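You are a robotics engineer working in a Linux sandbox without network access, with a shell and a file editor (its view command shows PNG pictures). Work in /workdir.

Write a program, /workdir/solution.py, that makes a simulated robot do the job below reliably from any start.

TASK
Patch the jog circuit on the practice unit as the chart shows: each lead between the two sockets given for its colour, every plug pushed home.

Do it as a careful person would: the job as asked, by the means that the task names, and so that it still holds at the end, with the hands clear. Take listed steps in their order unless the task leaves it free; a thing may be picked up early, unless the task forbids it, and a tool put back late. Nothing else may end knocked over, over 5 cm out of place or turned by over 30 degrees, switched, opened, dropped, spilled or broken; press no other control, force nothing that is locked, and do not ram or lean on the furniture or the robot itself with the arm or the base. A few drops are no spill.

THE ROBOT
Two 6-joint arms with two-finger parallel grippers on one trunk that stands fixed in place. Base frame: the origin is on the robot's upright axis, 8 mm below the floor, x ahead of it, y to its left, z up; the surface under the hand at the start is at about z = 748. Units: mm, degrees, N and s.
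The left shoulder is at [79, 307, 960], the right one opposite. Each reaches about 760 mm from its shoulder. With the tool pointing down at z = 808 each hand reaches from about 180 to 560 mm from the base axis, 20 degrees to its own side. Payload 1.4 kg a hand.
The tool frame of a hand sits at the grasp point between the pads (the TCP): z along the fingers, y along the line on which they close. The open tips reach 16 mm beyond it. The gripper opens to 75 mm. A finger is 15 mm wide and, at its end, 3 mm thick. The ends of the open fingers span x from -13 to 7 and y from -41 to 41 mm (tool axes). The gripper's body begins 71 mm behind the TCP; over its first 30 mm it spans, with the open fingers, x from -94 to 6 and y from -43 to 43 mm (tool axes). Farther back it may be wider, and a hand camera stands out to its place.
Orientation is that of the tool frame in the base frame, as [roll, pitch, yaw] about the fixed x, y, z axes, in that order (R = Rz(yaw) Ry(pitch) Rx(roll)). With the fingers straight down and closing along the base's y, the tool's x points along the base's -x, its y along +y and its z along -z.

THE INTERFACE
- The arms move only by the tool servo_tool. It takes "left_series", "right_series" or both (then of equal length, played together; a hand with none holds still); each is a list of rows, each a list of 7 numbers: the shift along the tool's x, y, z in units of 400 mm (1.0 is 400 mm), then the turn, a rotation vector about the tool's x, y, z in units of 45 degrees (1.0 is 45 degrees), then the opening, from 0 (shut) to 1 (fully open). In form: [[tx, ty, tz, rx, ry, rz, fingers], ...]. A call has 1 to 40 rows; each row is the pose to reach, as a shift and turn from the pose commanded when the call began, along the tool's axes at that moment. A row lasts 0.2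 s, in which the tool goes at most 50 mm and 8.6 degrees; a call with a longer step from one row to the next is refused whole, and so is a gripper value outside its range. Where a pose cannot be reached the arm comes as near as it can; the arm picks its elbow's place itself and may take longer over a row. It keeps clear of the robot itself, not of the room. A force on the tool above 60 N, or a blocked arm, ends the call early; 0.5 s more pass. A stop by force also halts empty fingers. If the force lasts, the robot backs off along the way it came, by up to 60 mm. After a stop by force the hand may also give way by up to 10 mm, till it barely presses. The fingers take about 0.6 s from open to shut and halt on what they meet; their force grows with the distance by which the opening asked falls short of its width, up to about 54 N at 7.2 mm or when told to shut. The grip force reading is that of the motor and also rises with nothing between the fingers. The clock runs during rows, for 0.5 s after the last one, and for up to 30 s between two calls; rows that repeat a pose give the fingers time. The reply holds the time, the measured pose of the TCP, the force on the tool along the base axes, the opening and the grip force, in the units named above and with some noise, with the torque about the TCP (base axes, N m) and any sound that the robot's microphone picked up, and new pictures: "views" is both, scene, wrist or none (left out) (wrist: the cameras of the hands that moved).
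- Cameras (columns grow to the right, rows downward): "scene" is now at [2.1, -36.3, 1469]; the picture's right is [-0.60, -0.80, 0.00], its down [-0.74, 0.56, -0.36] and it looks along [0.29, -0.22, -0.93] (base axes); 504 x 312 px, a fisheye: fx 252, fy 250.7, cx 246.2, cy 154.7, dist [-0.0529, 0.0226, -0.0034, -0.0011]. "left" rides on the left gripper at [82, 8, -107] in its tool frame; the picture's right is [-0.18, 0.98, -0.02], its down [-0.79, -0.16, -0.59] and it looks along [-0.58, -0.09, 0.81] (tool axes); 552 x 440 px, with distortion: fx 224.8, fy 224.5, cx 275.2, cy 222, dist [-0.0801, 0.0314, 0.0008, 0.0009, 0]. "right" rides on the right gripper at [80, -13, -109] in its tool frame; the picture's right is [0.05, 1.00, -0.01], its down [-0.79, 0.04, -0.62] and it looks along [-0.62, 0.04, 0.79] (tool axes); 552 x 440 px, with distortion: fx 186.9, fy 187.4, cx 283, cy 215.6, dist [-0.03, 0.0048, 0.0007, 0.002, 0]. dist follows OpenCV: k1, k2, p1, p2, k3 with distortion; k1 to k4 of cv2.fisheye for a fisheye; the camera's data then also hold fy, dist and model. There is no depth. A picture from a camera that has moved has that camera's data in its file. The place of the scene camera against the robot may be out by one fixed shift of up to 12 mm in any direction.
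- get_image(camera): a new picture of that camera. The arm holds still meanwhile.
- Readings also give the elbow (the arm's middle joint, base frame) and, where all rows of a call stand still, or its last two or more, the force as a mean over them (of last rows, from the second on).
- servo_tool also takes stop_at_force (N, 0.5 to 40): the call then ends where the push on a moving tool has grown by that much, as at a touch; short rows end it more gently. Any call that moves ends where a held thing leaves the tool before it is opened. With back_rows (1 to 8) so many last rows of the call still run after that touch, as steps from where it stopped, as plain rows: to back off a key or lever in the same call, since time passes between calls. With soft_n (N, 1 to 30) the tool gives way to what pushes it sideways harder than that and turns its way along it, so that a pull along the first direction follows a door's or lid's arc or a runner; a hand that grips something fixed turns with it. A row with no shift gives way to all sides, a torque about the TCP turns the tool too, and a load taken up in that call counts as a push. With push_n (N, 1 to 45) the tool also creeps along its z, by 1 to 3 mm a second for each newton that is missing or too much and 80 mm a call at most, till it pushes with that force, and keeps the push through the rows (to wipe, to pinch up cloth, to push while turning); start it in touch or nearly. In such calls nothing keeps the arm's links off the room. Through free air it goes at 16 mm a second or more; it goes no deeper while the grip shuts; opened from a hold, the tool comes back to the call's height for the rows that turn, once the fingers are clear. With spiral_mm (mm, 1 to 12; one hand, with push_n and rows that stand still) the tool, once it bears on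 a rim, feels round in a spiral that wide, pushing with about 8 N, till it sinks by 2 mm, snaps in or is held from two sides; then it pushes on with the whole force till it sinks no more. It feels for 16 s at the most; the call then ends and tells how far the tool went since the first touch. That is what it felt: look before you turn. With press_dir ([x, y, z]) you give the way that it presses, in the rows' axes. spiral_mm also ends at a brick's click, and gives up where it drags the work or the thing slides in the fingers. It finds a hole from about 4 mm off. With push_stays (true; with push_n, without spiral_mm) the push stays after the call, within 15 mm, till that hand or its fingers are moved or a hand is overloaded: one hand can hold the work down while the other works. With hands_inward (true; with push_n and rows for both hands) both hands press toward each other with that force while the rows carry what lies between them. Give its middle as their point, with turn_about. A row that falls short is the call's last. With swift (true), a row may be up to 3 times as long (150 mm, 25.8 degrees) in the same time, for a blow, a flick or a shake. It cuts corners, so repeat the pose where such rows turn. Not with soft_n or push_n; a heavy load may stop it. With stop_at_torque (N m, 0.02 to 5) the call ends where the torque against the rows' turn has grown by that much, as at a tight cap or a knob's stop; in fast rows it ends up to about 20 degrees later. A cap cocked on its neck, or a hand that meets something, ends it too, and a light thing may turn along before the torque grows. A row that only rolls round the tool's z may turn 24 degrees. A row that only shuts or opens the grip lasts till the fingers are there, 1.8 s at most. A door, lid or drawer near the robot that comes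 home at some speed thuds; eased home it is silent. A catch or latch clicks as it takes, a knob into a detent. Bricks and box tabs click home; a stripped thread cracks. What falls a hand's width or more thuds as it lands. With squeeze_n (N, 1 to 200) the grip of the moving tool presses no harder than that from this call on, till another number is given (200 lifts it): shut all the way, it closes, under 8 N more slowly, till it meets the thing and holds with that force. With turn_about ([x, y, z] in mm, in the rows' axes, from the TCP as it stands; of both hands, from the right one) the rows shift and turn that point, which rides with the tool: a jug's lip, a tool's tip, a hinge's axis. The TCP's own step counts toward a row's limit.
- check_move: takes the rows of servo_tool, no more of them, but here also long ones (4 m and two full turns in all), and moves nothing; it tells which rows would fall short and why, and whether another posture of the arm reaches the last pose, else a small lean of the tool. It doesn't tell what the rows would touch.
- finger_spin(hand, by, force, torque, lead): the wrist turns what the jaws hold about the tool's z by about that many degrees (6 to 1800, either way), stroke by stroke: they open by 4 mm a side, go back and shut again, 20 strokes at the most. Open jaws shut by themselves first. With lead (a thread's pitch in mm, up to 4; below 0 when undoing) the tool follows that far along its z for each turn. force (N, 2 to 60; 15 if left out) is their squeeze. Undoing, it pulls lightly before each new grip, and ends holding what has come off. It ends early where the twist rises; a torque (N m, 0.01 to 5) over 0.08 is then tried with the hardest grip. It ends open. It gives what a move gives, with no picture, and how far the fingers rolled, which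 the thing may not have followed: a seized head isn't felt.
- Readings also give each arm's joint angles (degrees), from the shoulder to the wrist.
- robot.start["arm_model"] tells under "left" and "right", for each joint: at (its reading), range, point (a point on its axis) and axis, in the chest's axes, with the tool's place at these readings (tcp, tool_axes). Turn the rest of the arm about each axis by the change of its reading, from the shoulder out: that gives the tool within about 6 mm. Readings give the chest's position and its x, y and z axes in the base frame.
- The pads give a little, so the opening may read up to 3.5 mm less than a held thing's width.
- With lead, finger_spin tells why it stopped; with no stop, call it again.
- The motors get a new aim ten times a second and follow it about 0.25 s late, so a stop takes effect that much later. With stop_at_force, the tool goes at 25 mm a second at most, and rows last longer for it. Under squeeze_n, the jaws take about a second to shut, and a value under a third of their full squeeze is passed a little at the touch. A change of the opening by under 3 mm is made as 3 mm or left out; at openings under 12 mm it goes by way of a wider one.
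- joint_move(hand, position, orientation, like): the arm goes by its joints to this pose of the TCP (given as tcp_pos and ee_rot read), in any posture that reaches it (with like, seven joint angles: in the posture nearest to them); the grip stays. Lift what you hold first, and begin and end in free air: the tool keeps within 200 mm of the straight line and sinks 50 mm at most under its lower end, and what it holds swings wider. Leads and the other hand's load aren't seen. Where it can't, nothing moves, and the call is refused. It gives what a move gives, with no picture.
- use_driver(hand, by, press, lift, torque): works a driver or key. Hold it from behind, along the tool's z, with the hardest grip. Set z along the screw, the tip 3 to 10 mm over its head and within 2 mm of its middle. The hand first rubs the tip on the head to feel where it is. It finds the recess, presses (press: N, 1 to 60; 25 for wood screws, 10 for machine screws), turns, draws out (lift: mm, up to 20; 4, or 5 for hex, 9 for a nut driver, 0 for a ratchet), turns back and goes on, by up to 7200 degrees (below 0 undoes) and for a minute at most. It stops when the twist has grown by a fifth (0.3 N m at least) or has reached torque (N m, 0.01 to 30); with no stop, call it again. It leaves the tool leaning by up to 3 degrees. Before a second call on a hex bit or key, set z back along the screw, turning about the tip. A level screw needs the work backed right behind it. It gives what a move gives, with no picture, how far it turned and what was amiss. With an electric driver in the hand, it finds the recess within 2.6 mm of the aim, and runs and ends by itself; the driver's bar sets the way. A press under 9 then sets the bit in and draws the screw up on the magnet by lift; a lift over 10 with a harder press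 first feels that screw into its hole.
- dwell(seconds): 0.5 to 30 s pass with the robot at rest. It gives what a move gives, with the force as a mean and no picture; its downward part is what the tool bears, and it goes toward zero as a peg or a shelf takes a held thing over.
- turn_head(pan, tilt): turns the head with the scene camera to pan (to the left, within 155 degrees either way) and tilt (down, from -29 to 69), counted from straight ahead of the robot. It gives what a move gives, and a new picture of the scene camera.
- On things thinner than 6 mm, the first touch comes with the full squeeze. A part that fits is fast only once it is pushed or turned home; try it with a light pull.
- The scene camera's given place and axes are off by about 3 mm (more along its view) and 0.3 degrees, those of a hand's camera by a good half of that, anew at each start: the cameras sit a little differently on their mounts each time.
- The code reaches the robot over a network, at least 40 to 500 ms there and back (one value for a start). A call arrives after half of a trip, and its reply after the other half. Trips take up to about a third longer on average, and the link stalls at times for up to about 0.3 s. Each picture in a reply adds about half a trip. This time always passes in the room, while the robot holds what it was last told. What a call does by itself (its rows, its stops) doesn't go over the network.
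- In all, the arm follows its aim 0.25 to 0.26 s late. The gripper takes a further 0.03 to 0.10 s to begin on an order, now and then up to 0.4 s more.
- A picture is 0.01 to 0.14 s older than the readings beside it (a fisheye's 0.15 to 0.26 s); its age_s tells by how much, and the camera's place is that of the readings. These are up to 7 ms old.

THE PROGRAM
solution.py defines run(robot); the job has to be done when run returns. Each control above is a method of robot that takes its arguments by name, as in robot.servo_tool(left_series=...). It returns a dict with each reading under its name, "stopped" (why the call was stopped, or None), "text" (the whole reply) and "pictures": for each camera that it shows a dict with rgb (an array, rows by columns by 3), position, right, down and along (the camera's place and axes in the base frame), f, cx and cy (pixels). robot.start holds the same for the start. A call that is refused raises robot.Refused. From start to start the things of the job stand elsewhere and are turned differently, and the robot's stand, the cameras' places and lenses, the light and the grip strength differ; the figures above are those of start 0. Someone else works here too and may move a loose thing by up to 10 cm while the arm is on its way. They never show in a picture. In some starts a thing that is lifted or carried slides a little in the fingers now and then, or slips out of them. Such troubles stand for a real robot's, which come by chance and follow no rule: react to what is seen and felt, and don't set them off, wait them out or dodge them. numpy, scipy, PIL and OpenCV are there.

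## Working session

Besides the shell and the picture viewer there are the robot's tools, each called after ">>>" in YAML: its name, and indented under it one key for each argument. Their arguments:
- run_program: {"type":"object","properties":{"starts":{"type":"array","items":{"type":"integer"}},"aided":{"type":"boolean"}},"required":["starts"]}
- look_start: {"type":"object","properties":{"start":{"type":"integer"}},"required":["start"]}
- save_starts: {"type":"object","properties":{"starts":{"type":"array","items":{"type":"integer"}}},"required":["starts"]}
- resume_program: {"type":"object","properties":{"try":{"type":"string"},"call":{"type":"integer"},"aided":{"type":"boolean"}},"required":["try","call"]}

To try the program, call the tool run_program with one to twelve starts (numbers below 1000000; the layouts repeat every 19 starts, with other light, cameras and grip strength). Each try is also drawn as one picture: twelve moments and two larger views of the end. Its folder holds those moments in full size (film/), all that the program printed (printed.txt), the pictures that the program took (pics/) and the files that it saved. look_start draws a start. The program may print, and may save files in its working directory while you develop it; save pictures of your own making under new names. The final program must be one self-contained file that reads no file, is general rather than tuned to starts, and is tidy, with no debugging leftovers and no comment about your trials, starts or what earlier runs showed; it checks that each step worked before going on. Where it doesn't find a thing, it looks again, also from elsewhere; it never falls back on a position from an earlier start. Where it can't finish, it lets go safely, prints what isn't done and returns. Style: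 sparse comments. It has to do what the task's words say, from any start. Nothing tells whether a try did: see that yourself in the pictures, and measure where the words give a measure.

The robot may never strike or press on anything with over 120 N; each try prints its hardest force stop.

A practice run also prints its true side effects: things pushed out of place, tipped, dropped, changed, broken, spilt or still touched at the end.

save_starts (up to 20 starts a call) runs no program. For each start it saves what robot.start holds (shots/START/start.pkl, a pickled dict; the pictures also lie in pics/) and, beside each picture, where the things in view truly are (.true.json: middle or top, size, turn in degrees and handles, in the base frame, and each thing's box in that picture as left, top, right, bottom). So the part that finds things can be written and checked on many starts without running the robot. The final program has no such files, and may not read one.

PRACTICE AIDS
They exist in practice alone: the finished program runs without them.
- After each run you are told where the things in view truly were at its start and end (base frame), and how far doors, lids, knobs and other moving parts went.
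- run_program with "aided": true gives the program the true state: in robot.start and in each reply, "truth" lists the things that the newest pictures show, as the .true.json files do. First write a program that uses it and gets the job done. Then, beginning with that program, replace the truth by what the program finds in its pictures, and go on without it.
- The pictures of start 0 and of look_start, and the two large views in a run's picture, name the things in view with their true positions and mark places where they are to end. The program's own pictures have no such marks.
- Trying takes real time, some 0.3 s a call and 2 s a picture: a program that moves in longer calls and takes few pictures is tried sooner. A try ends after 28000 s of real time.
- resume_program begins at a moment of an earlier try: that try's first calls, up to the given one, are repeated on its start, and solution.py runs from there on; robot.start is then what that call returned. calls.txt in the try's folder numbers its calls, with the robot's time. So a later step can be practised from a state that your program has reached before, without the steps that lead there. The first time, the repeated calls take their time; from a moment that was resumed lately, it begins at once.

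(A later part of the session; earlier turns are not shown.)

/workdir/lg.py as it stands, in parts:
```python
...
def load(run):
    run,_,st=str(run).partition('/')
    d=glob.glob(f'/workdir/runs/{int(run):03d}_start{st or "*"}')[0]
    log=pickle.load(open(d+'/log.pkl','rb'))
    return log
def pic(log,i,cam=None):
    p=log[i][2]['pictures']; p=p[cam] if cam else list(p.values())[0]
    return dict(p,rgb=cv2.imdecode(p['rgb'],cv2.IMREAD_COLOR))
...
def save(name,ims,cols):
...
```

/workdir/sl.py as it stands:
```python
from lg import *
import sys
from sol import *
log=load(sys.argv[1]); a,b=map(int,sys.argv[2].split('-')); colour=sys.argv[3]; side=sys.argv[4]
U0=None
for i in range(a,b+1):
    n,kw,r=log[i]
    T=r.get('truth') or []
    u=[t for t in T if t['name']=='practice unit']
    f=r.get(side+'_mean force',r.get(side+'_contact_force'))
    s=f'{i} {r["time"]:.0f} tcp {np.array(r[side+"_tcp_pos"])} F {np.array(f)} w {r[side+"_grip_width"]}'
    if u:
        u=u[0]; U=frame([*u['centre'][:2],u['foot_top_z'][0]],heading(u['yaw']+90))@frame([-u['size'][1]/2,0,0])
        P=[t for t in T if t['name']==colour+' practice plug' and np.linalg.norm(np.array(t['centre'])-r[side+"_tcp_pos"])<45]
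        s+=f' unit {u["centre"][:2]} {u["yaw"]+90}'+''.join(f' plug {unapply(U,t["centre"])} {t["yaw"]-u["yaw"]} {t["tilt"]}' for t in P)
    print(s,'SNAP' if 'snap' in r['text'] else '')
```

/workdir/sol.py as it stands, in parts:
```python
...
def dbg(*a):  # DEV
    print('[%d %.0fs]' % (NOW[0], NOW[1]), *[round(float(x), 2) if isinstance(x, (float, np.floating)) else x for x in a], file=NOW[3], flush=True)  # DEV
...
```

```bash
cd /workdir && sed -n '/^\[275 /,/^\[286 /p' runs/016_start3/dbg.txt | cut -c1-170; python3 sl.py 16/3 275-286 green right | cut -c1-170; python3 lg.py 16/3 3 268 275 277 280 283 285
```

```text
[275 589s] fit [ -72.8 -196.5    4.5  102.8   -0.5] err [-1  1 -3  1  0] 0.6 1.0
[275 589s] down -1.83 [ 0.5 -1.4  5.5] [-0.6 -0.3  0.1]
[276 590s] shut 11.8 [-0.8 -0.9  3.8]
[277 592s] in hand [ 0.2 -1.   0.3  0.   0.3 -1.9] 0.63 [ -71.3 -196.9   38.7  100.2   -0.7] err [ 2  1 -1 -2  0] 11.8
[278 597s] face right (10, 10) [ 1.  -1.2 -0.4  0.1  0.  -0.2] 2.74 [452.2 121.9 732.2  -0.4] 979.8
[278 597s] in hand [-0.3 -1.2 -0.8  0.   0.3 -1.6] 0.63 [ -50.5 -177.4   74.1    0.3   -0.2] err [-2  0 -2 -2  1] 11.8
[279 599s] face right (8, 8) [-0.3 -0.6  0.6 -0.  -0.2 -0. ] 1.18 [452.2 121.9 732.   -0.4] 979.94
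[280 600s] face right (8, 8) [-0.5 -0.6  0.7 -0.  -0.1  0. ] 1.53 [452.3 121.8 731.9  -0.4] 980.08
[281 602s] press 0 0.44 [ 7.6 -2.3 -0.7] [ 0.6  0.7 -0.4] True 0.54 0 [ 5.8  3.4 -2.1] False err [-2 -1 -2 -2  1]
[282 604s] press 5 1.88 [ 9.  -2.5 -0.8] [ 0.5  0.7 -0.2] True 0.71 5 [ 7.6  1.4 -1.3] False err [-2 -1 -2 -1  1]
[283 605s] face none [-163.  -194.   121.6]
[283 605s] press 11 9.0 [16.2 -3.4 -0.1] [ 0.4 -0.1  0.5] False -6.9 11 [13.9  4.1  0.1] False err [ 2 -2 -1 -1  1]
[285 611s] face none [-175.8 -191.1  114.4]
[285 611s] in hand [ 0.1 -1.   0.1  0.   0.2 -1.4] 0.7 [ -31.2 -175.5   53.    -0.8    2.4] err [-3  1  0 -1  3] 11.8
[285 611s] TROUBLE the right hand does not line up with the socket
[292 629s] face right (17, 17) [ 1.  -0.3 -1.6 -0.1 -0.   0.1] 3.86 [452.3 121.6 732.2  -0.3] 980.34
[293 632s] face right (12, 12) [ 1.9  0.  -1.1  0.2  0.1 -0.2] 5.88 [452.6 122.1 732.1  -0.3] 980.16
[293 632s] survey green [ -60.3 -150.2    6.2   74.8   -0. ] 0.88 err [-1 -1 -1  1  0]
[293 632s] survey green [  71.3 -240.2    6.2   22.6   -0. ] 0.84 err [ 0  0 -1  0  0]
[293 632s] PLAN green 9 [37, 35] right (37, 8, 0, 0) [  71.3 -240.2    6.2   22.6   -0. ] False
[294 638s] face right (7, 7) [-0.  -1.2 -0.5  0.   0.1  0.1] 2.48 [452.5 122.  731.9  -0.3] 980.22
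[294 638s] near [  69.  -241.1    6.1   23.6   -0.6] err [-2  0 -1  1  0] [85.]
[295 640s] face right (9, 9) [ 1.6 -0.3 -0.   0.   0.3 -0. ] 4.58 [452.5 122.2 731.8  -0.3] 980.02
[295 640s] fit [  68.7 -239.5    6.1   24.1   -0.6] err [-2  1 -1  1  0] 0.84 1.0
[299 646s] fit [  67.7 -239.4    4.5   25.2   -0.6] err [-3  1 -3  2  0] 0.61 1.0
[299 646s] down -1.13 [-3.9 -1.9  7.1] [ 0.5  0.5 -0.5]
[300 647s] shut 12.2 [-4.3 -2.   4.4]
[301 649s] face right (9, 9) [-0.8 -0.1 -0.2 -0.1 -0.1  0. ] 1.08 [452.5 122.1 731.9  -0.3] 980.08
[301 649s] in hand [-0.5 -0.8 -1.5  0.   0.4 -1.5] 0.6 [  69.6 -244.2   35.    22.4   -1.5] err [-2 -1 -3 -1 -1] 12.2
[302 653s] face right (10, 10) [ 0.1 -0.4  0.2 -0.1 -0.3  0. ] 0.88 [452.5 122.1 731.8  -0.3] 980.08
[302 653s] in hand [ 0.8 -0.9  1.8  0.   0.3 -1.1] 0.64 [ -50.6 -175.7   75.2    0.9   -0.4] err [-2 -1 -1 -1  1] 12.2
[303 655s] face right (8, 8) [ 0.5 -0.4 -0.2 -0.2 -0.1  0. ] 0.6 [452.5 122.1 731.8  -0.3] 980.07
[304 656s] face right (8, 8) [ 0.2 -0.2 -0.1 -0.2 -0.   0. ] 0.28 [452.5 122.1 731.8  -0.3] 980.09
[305 658s] press 0 0.64 [ 7.1 -0.2 -0.4] [ 0.1  0.5 -0.4] True 0.84 0 [ 4.4  3.  -0.9] False err [-1  0 -1 -1  0]
[306 660s] press 5 2.22 [ 8.7 -0.6 -0.4] [-0.1  0.3 -0.4] True 0.74 5 [5.9 0.9 0.9] False err [-2 -1 -1 -1  1]
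[307 661s] press 11 5.54 [12.  -0.7 -0.5] [-0.3  0.2 -0.3] True 0.37 11 [7.7 0.5 1.5] False err [-1 -1 -1 -1  1]
[308 663s] face none [-169.4 -193.3  109. ]
[308 663s] press 15 10.81 [17.3 -2.3  0.4] [ 0.2 -0.1  0.3] False -5.29 15 [13.7 -0.1 -4.2] False err [ 2 -3  0 -2  0]
[310 670s] face none [-184.4 -187.   103.1]
[310 670s] in hand [-0.3 -1.2 -1.   0.   0.4 -1.7] 0.63 [ -31.9 -173.7   55.6   -1.9    2.9] err [-9  2  1 -2 -2] 11.8
[310 670s] TROUBLE the right hand does not line up with the socket
[311 679s] face none [ -63.3 -327.   108.6]
[315 691s] face none [-236.7    6.7  182.3]
[318 702s] search score 0.77
[320 704s] search score 0.76
[322 707s] search score 0.78
[324 710s] search score 0.69
[326 712s] search score 0.77
[328 715s] search score 0.8
[330 718s] search score 0.78
[330 718s] unit [509.   53.4 731.8  30.7] 0.98
[331 724s] face left (16, 16) [ 19.9  -6.5 -13.    0.   -0.5   0.4] 1.61 [487.7  61.9 731.8  30.2] 980.1
[333 734s] face right (10, 10) [ 0.9 -1.5 -0.4 -0.2  0.2 -0. ] 2.19 [487.3  62.3 731.7  30.2] 980.16
[334 737s] face right (13, 13) [-1.3 -1.6 -0.4 -0.  -0.1 -0. ] 4.05 [487.4  61.6 731.8  30.2] 980.22
[335 741s] face right (6, 6) [ 0.8 -2.2  0.1 -0.3  0.1  0. ] 2.51 [487.3  61.7 731.8  30.2] 980.21
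[336 744s] face right (10, 10) [-0.5 -1.2  0.1 -0.1 -0.1 -0. ] 0.97 [487.2  61.6 731.8  30.2] 980.18
[337 749s] face right (10, 10) [ 0.4 -0.2 -0.1 -0.2  0.   0.1] 0.45 [487.2  61.6 731.7  30.2] 980.23
[338 753s] face right (13, 13) [-0.4  1.3 -0.8  0.1  0.1  0.1] 1.37 [487.2  61.6 731.7  30.2] 980.24
[338 753s] survey green [-107.5  -17.1    6.2   50.    -0.9] 0.88 err [-1  1 -1  0  0]
[338 753s] survey green [  37.3 -263.3    6.2  -11.3   -0. ] 0.86 err [ 59 -87 -47 -12   4]
[338 753s] survey green [  27.8 -138.1    6.3    2.2    0.4] 0.73 err [ 49  39 -47   1   4]
[338 753s] survey green [  39.1 -224.7    6.2   -2.2    0.2] 0.73 err [ 61 -48 -47  -3   4]
[338 753s] survey green [  39.5 -172.     6.2    0.8    0.2] 0.72 err [ 61   5 -47   0   4]
[338 753s] survey green [   5.  -138.7    6.2    7.6    0.3] 0.67 err [ 27  39 -47   7   4]
[338 753s] survey green [  -7.8 -165.     6.2    2.9    0.1] 0.64 err [ 14  13 -47   2   4]
[338 753s] PLAN green 9 [17, 30] right (31, 0, 0, 0) [-107.5  -17.1    6.2   50.    -0.9] False
[339 758s] face right (10, 10) [ 0.8  0.4  2.3 -0.2  0.3  0.1] 8.15 [486.9  61.7 731.7  30.2] 980.62
[339 758s] near [-108.2  -15.4    6.2   49.7   -0.4] err [-2  2 -1  0  0] [86.]
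[340 760s] fit [-108.4  -15.2    6.2   49.6   -0.4] err [-2  2 -1  0  0] 0.85 0.86
[343 764s] fit [-112.6  -20.6    7.6   50.2   -0.4] err [-6 -3  1  0  0] 0.66 0.83
[343 764s] down 1.28 [-2.1 -2.1  7.9] [0.8 0.5 0.1]
[344 765s] shut 12.2 [-1.6 -1.5  7. ]
[345 767s] face none [-194.4 -129.3  111.4]
[345 767s] in hand [-1.1 -0.7 -2.3  0.   0.3 -1.7] 0.69 [-109.   -15.3   38.6   48.1   -0.5] err [ 0  1  0 -1  0] 12.2
[346 773s] face right (10, 10) [-0.8 -1.4 -0.4 -0.1 -0.2 -0. ] 2.97 [487.   61.4 731.7  30.2] 980.67
[346 773s] in hand [-0.6 -0.7 -1.3 -0.  -0.  -2.4] 0.66 [ -52.1 -174.7   72.9   -0.5   -0.2] err [-2  0 -2 -3  0] 11.8
[347 775s] face right (9, 9) [ 0.3 -2.5  0.6  0.2  0.   0. ] 9.03 [487.   61.4 731.6  30.2] 980.86
[348 776s] face right (9, 9) [ 1.5 -3.1  1.1  0.3  0.2 -0.1] 20.7 [487.   61.5 731.4  30.2] 981.08
[349 778s] face right (9, 9) [ 1.7 -3.6  1.   0.5  0.2 -0.1] 28.07 [487.   61.7 731.2  30.2] 981.31
[350 779s] SURPRISE [ 2.3 -6.8  1.4  0.9  0.3  0. ] 92.9 (9, 9, 0.033865375314721134)
[350 779s] face right (9, 9) [ 2.3 -6.8  1.4  0.9  0.3  0. ] 25.95 [484.7  62.1 731.   30.3] 981.49
[350 779s] TROUBLE the right hand does not line up with the socket
[355 790s] face right (16, 16) [-0.7  1.3  1.6 -0.   0.   0.1] 1.54 [486.3  62.3 731.1  30.2] 981.41
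[356 792s] face right (13, 13) [-1.  -0.6  0.6 -0.1  0.2 -0. ] 1.43 [486.4  62.1 731.2  30.2] 981.4
[357 795s] face right (10, 10) [-1.4 -0.3 -0.6  0.1 -0.2  0. ] 3.03 [486.6  61.6 731.2  30.2] 981.47
[358 798s] face right (13, 13) [-0.9 -0.2 -0.1 -0.1 -0.1 -0. ] 1.56 [486.7  61.4 731.2  30.2] 981.51
[359 803s] face right (10, 10) [-1.  -0.2  0.3 -0.  -0.1  0.1] 1.17 [486.9  61.3 731.2  30.2] 981.44
[360 808s] face right (6, 6) [ 0.7 -0.6  0.2 -0.4 -0.  -0.1] 1.42 [486.9  61.4 731.2  30.2] 981.37
[361 814s] face right (13, 13) [-1.3  1.7 -0.5  0.   0.   0.2] 2.69 [487.1  61.4 731.1  30.2] 981.28
[361 814s] survey green [-87.8 -21.3   6.2  79.1   0. ] 0.9 err [  2  -4  -3  17 -14]
[361 814s] survey green [  37.4 -263.4    6.2  -10.6   -0. ] 0.86 err [ 59 -87 -47 -12   4]
[361 814s] survey green [  22.7 -164.5    6.2    1.2    0.2] 0.74 err [ 44  13 -47   0   4]
[361 814s] survey green [  38.6 -224.5    6.2   -2.7    0.2] 0.74 err [ 60 -48 -47  -4   4]
[361 814s] survey green [  28.5 -138.7    6.3    2.3    0.4] 0.71 err [ 50  39 -47   1   4]
[361 814s] survey green [  24.6 -188.1    6.2   -0.1    0.2] 0.71 err [ 46 -11 -47  -1   4]
[361 814s] survey green [  -4.6 -187.6    6.2   -1.3    0.1] 0.67 err [ 17 -10 -47  -2   4]
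[361 814s] survey green [ -10.1 -165.1    6.2    4.3    0.1] 0.6 err [ 11  13 -47   3   4]
[361 814s] PLAN green 9 [29, 29] right (31, -8, 0, 0) [-87.8 -21.3   6.2  79.1   0. ] False
[362 819s] face right (10, 10) [ 0.3  0.1  1.5 -0.2 -0.1 -0.2] 3.34 [486.9  61.4 731.   30.2] 981.46
[362 819s] near [-91.6 -11.4   6.2  59.7  -0.6] err [  1   5  -3  -2 -14] [78.]
[363 821s] face right (6, 6) [ 0.7  0.8  1.4 -0.1  0.  -0.1] 3.86 [486.8  61.5 731.   30.2] 981.58
[363 821s] fit [-87.9  -8.9   6.1  65.6  -0.6] err [  4   8  -3   4 -14] 0.74 0.99
[366 825s] face none [-148.6 -137.8   79. ]
[366 825s] fit [-88.1  -8.1   6.2  63.   -0.6] err [  4   9  -3   1 -14] 0.62 0.98
[366 825s] down 0.47 [-5.9 -4.5  6.1] [ 0.6 -0.9 -0.5]
[367 830s] shut 12.8 [-2.7 -1.8  3.4]
[368 831s] face right (8, 8) [ 0.5  0.8  1.3 -0.2 -0.1 -0.2] 4.31 [486.7  61.5 730.9  30.2] 981.7
[368 831s] in hand [-1.8  1.4 -3.4  0.   0.4 -3.3] 0.66 [-94.6  -9.6  34.7  62.3  -0.6] err [  3   8  -7  -1 -12] 12.8
[369 836s] face none [-203.2 -182.9  147.6]
[369 836s] in hand [-2.1  0.4 -4.1 -0.   0.1  6.2] 0.65 [ -70.2 -143.9   64.3   12.6   -2.1] err [-47  34  11  13   4] 13.1
[369 836s] TROUBLE the right hand does not line up with the socket
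[370 844s] face none [-147.5 -138.4  116.5]
[374 854s] face none [-207.4    6.6  214.9]
[377 864s] search score 0.58
[379 866s] search score 0.4
[381 869s] search score 0.65
[383 872s] search score 0.42
[385 874s] search score 0.54
[387 877s] search score 0.57
[389 880s] search score 0.72
[389 880s] unit [516.5 -16.8 730.9  50.5] 0.98
[390 886s] face right (14, 14) [ 3.3  1.9  5.6 -0.   0.4 -0. ] 1.52 [516.6  -8.9 731.   50.8] 981.73
[391 889s] face right (13, 13) [-0.5 -1.  -0.5 -0.  -0.  -0. ] 0.91 [516.7  -9.5 731.   50.8] 981.74
[392 892s] face right (13, 13) [-0.7  0.1 -0.3  0.  -0.1 -0.1] 0.89 [516.9  -9.7 731.   50.8] 981.85
[393 896s] face right (11, 11) [ 0.  -0.8 -1.4 -0.  -0.3  0. ] 1.99 [517.  -10.  731.   50.8] 981.89
[394 900s] face right (11, 11) [-1.  -0.1 -1.   0.1 -0.2  0.1] 3.31 [517.2 -10.3 730.9  50.8] 981.92
[395 903s] face right (11, 11) [-0.9  1.  -1.1  0.2  0.   0.1] 1.72 [517.3 -10.3 730.9  50.8] 981.93
[395 903s] survey green [-51.7  70.9   6.2  74.7   0. ] 0.83 err [  5  -3  -9  32 -31]
[395 903s] survey green [  21.1 -250.2    6.3   -4.7    0.3] 0.79 err [ 44 -74 -47  -5   4]
[395 903s] survey green [  14.2 -217.1    6.3   -2.5    0.2] 0.78 err [ 37 -41 -47  -3   4]
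[395 903s] survey green [  50.8 -160.5    6.3    1.2    0.1] 0.75 err [ 74  16 -47   1   4]
[395 903s] survey green [  24.7 -190.9    6.2   -5.5    0.1] 0.69 err [ 48 -15 -47  -5   4]
[395 903s] survey green [  52.9 -191.2    6.2 -179.9   -0.1] 0.64 err [ 63 -15 -47   0   4]
[395 903s] survey green [  12.1 -161.4    6.2   -1.9    0. ] 0.63 err [ 35  15 -47  -2   4]
[395 903s] TROUBLE no hand reaches socket 10 from the leftTraceback (most recent call last):
  File "/workdir/sl.py", line 11, in <module>
    s=f'{i} {r["time"]:.0f} tcp {np.array(r[side+"_tcp_pos"])} F {np.array(f)} w {r[side+"_grip_width"]}'
             ~^^^^^^^^
KeyError: 'time'
```

View /workdir/v/m.png

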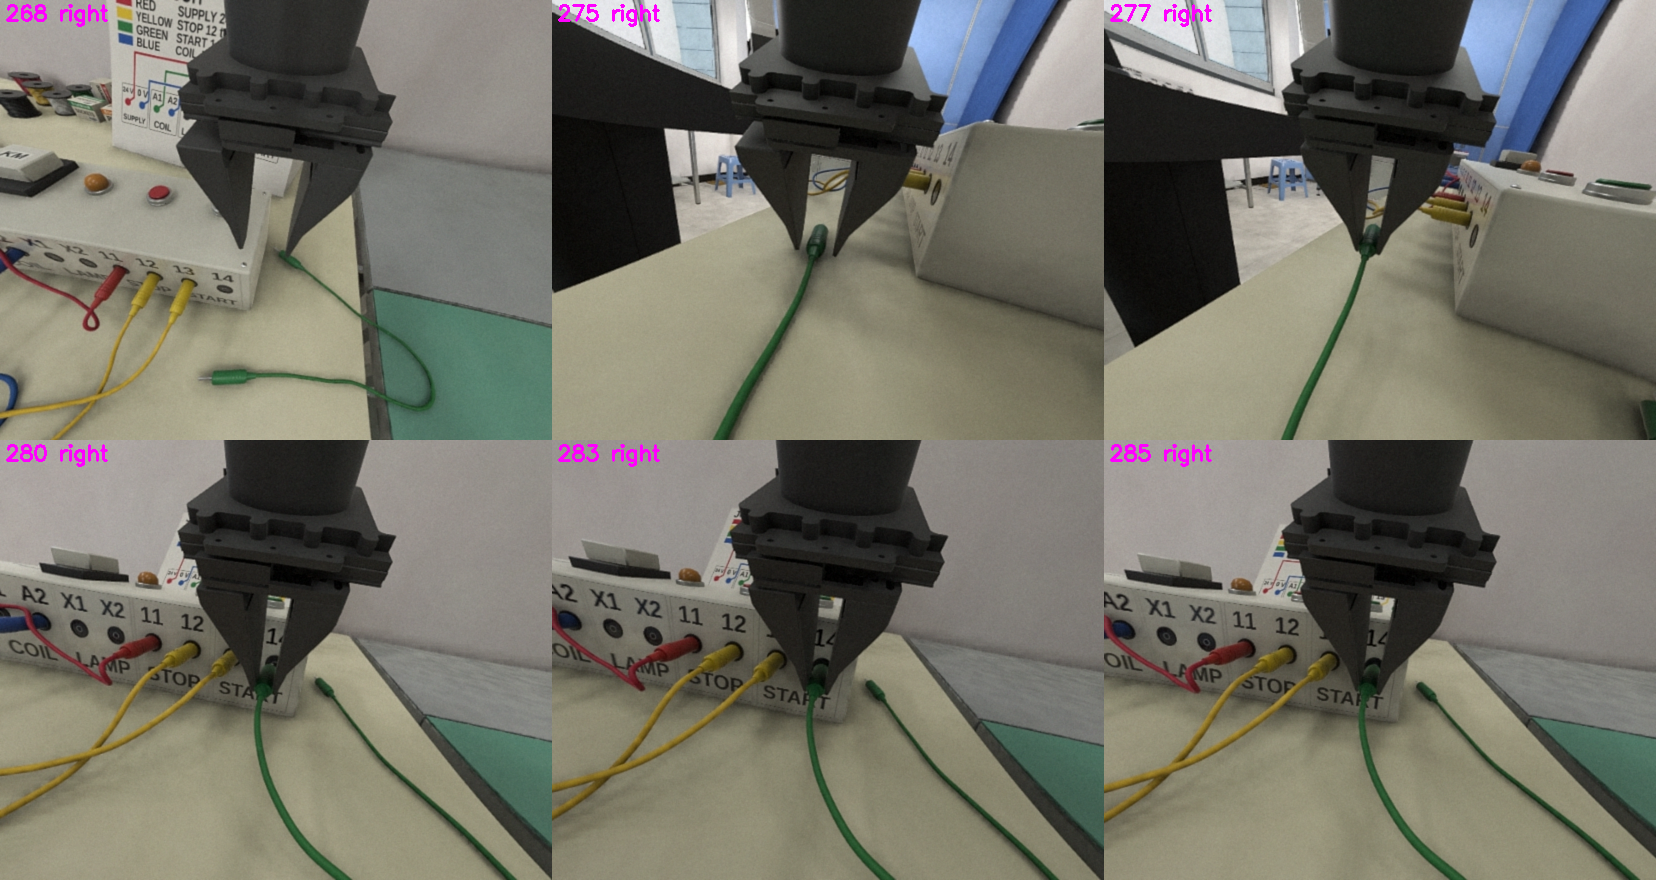

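```bash
cd /workdir && cat > mm.py <<'E'
from lg import *
import sys
cols=int(sys.argv[1]); ims=[]
for a in sys.argv[2:]:
    if '/' in a: log=load(a); continue
    i=int(a)
    while not log[i][2]['pictures']: i-=1
    cam=list(log[i][2]['pictures'])[0]; im=pic(log,i,cam)['rgb']
    if cam!='scene': im=im[::-1,::-1].copy()
    cv2.putText(im,f'{i} {cam[0]}',(5,25),0,0.9,(255,0,255),2); ims.append(im)
if cols>3: ims=[cv2.resize(i,None,fx=3/cols,fy=3/cols,interpolation=cv2.INTER_AREA) for i in ims]
save('/workdir/v/m.png',ims,cols)
E
cat > dl.sh <<'E'
#!/bin/bash
# dl.sh run start a b [grep]
awk -v a=$3 -v b=$4 '{n=substr($1,2)+0} n>=a&&n<=b' runs/$(printf %03d $1)_start$2/dbg.txt | grep -E "${5:-.}" | sed -E 's/ +/ /g; s/\[ /[/g; s/ [0-9]+s\]/]/' | cut -c1-${6:-150} | head -${7:-40}
E
chmod +x dl.sh; python3 mm.py 4 16/0 181 205 225 226 16/13 20 35 60 83 92 106 129 16/3 338
```

```text
(no output)
```

View /workdir/v/m.png

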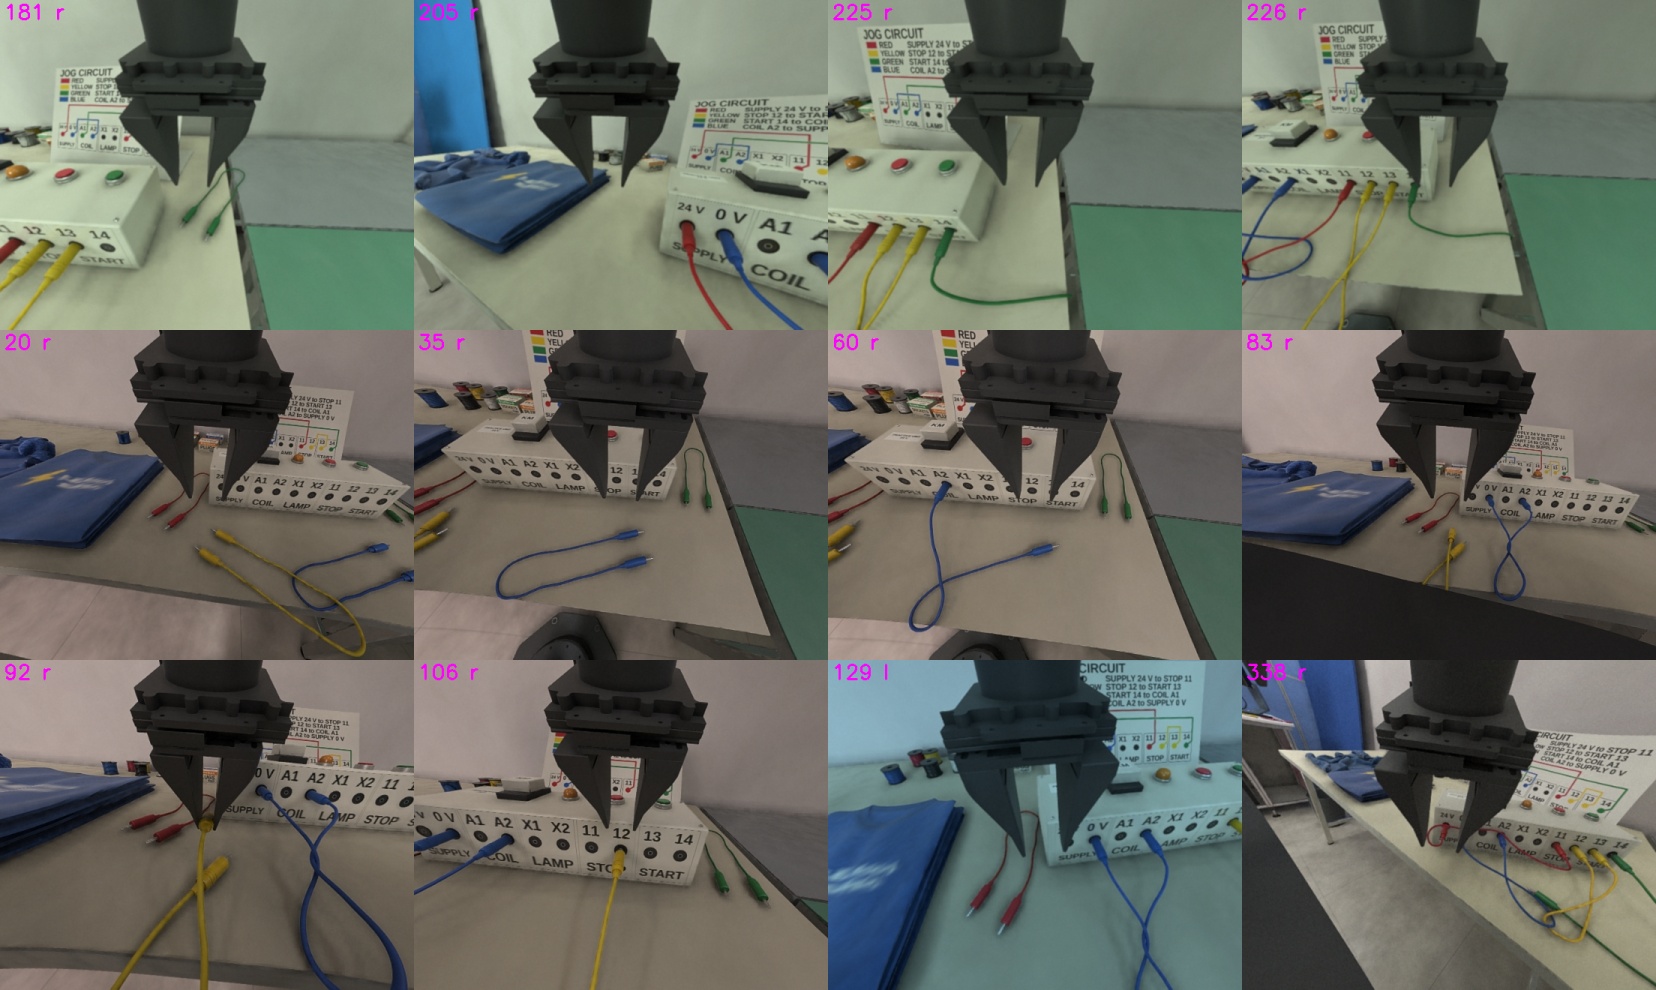

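```bash
cd /workdir && ./dl.sh 16 0 181 290 "survey|near|fit " 100 26; ./dl.sh 16 13 125 150 "survey|near" 100 5; ./dl.sh 16 18 58 66 "down|shut|REPLY|in hand" 330; python3 mm.py 4 16/18 46 58 64 66 16/0 232 237 16/3 293 338
```

```text
[181] survey green [73.2 -308.9 6.3 152.2 0.1] 0.8 err [1 -2 0 -1 0]
[181] survey green [96.4 -264.7 6.3 152.2 0.1] 0.8 err [2 -1 0 -1 0]
[182] near [93.6 -264.9 6.3 152.4 0.2] err [-1 -2 0 -1 0] [84. 84.]
[183] fit [92.6 -264.8 6.3 152.3 0.2] err [-2 -1 0 -1 0] 0.83 1.0
[190] fit [93.3 -264.9 2.7 152.2 0.2] err [-1 -1 -3 -1 0] 0.72 1.0
[205] survey green [-68.5 -179.3 6.3 91.8 -0. ] 0.9 err [-65 178 266 61 -88]
[205] survey green [35.1 -371.3 6.3 -17.7 0.2] 0.72 err [45 -23 266 -49 -88]
[206] near [-69.5 -178.1 6.2 92.2 -0.3] err [-1 0 0 1 0] [88.]
[207] fit [-69.8 -178.5 6.2 92.3 -0.4] err [-1 0 0 1 0] 0.87 1.0
[211] fit [-70.3 -179.6 5.9 93.9 -0.4] err [-2 -1 0 3 0] 0.64 1.0
[231] survey green [36.6 -375.3 6.3 -28.2 0.2] 0.72 err [104 -37 237 -34 -87]
[231] survey green [-85.6 -366.7 6.3 -18.5 0.1] 0.67 err [-18 -27 237 -25 -87]
[232] near [36.6 -375.3 6.3 -28.2 0.2] err [104 -37 237 -34 -87] []
[233] fit [28. -375. 6.3 -16.6 0.2] err [96 -35 237 -23 -87] 0.63 1.0
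[237] fit [24. -374.7 5.3 -16.1 0.2] err [92 -35 236 -22 -87] 0.7 0.96
[250] survey green [44.5 -371. 6.3 -12.6 0.2] 0.68 err [113 -31 237 -19 -87]
[251] near [44.5 -371. 6.3 -12.6 0.2] err [113 -31 237 -19 -87] []
[252] fit [30.2 -379.9 6.3 -15.4 0.2] err [98 -40 237 -21 -87] 0.72 1.0
[257] fit [10.8 -381.6 4.9 -15.5 0.2] err [79 -42 236 -21 -87] 0.69 0.96
[270] survey green [-85.6 -369. 6.3 -20.9 0.1] 0.75 err [-18 -30 237 -27 -87]
[270] survey green [38.3 -374.8 6.3 -27.8 0.2] 0.72 err [106 -36 237 -34 -87]
[271] near [-85.6 -369. 6.3 -20.9 0.1] err [-70 -194 -48 -21 0] []
[272] fit [-84.6 -374.1 6.3 -8. 0.1] err [-69 -197 -48 -8 0] 0.59 1.0
[275] fit [-72.6 -377.1 7.1 -9.2 0.1] err [-57 -201 -47 -9 0] 0.59 0.94
[288] survey green [-85.3 -371. 6.3 -24.8 0.2] 0.75 err [-18 -32 237 -31 -87]
[288] survey green [22.6 -373.3 6.3 179.8 -0.1] 0.72 err [78 -32 237 -6 -87]
[135] survey yellow [-0.3 -127.8 6.4 -6.7 0.1] 0.6 err [17 -28 -49 -7 0]
[145] survey yellow [-27.9 -96.3 6.4 -1.8 -0. ] 0.64 err [-11 4 -49 -2 0]
[145] survey yellow [-6.4 -89.4 6.4 1.5 0. ] 0.64 err [10 11 -49 2 0]
[145] survey yellow [-11.5 -125.9 6.4 -6.3 0. ] 0.61 err [5 -26 -49 -6 0]
[64] down -0.5 [1.4 3.1 13. ] [-0.8 0.3 0. ]
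[65] REPLY ['stopped in row 1 (right hand): the force on the tool passed its limit at 60 N (the readings are from after the stop); the commanded pose is now the measured one']
[65] shut 11.2 [0.4 2.7 13.3]
[66] in hand [0.3 -0.2 0.6 0. 0.2 -0.4] 0.88 [-96.8 -118.1 38.6 -47.6 -0.7] err [-1 2 1 -1 0] 11.2
```

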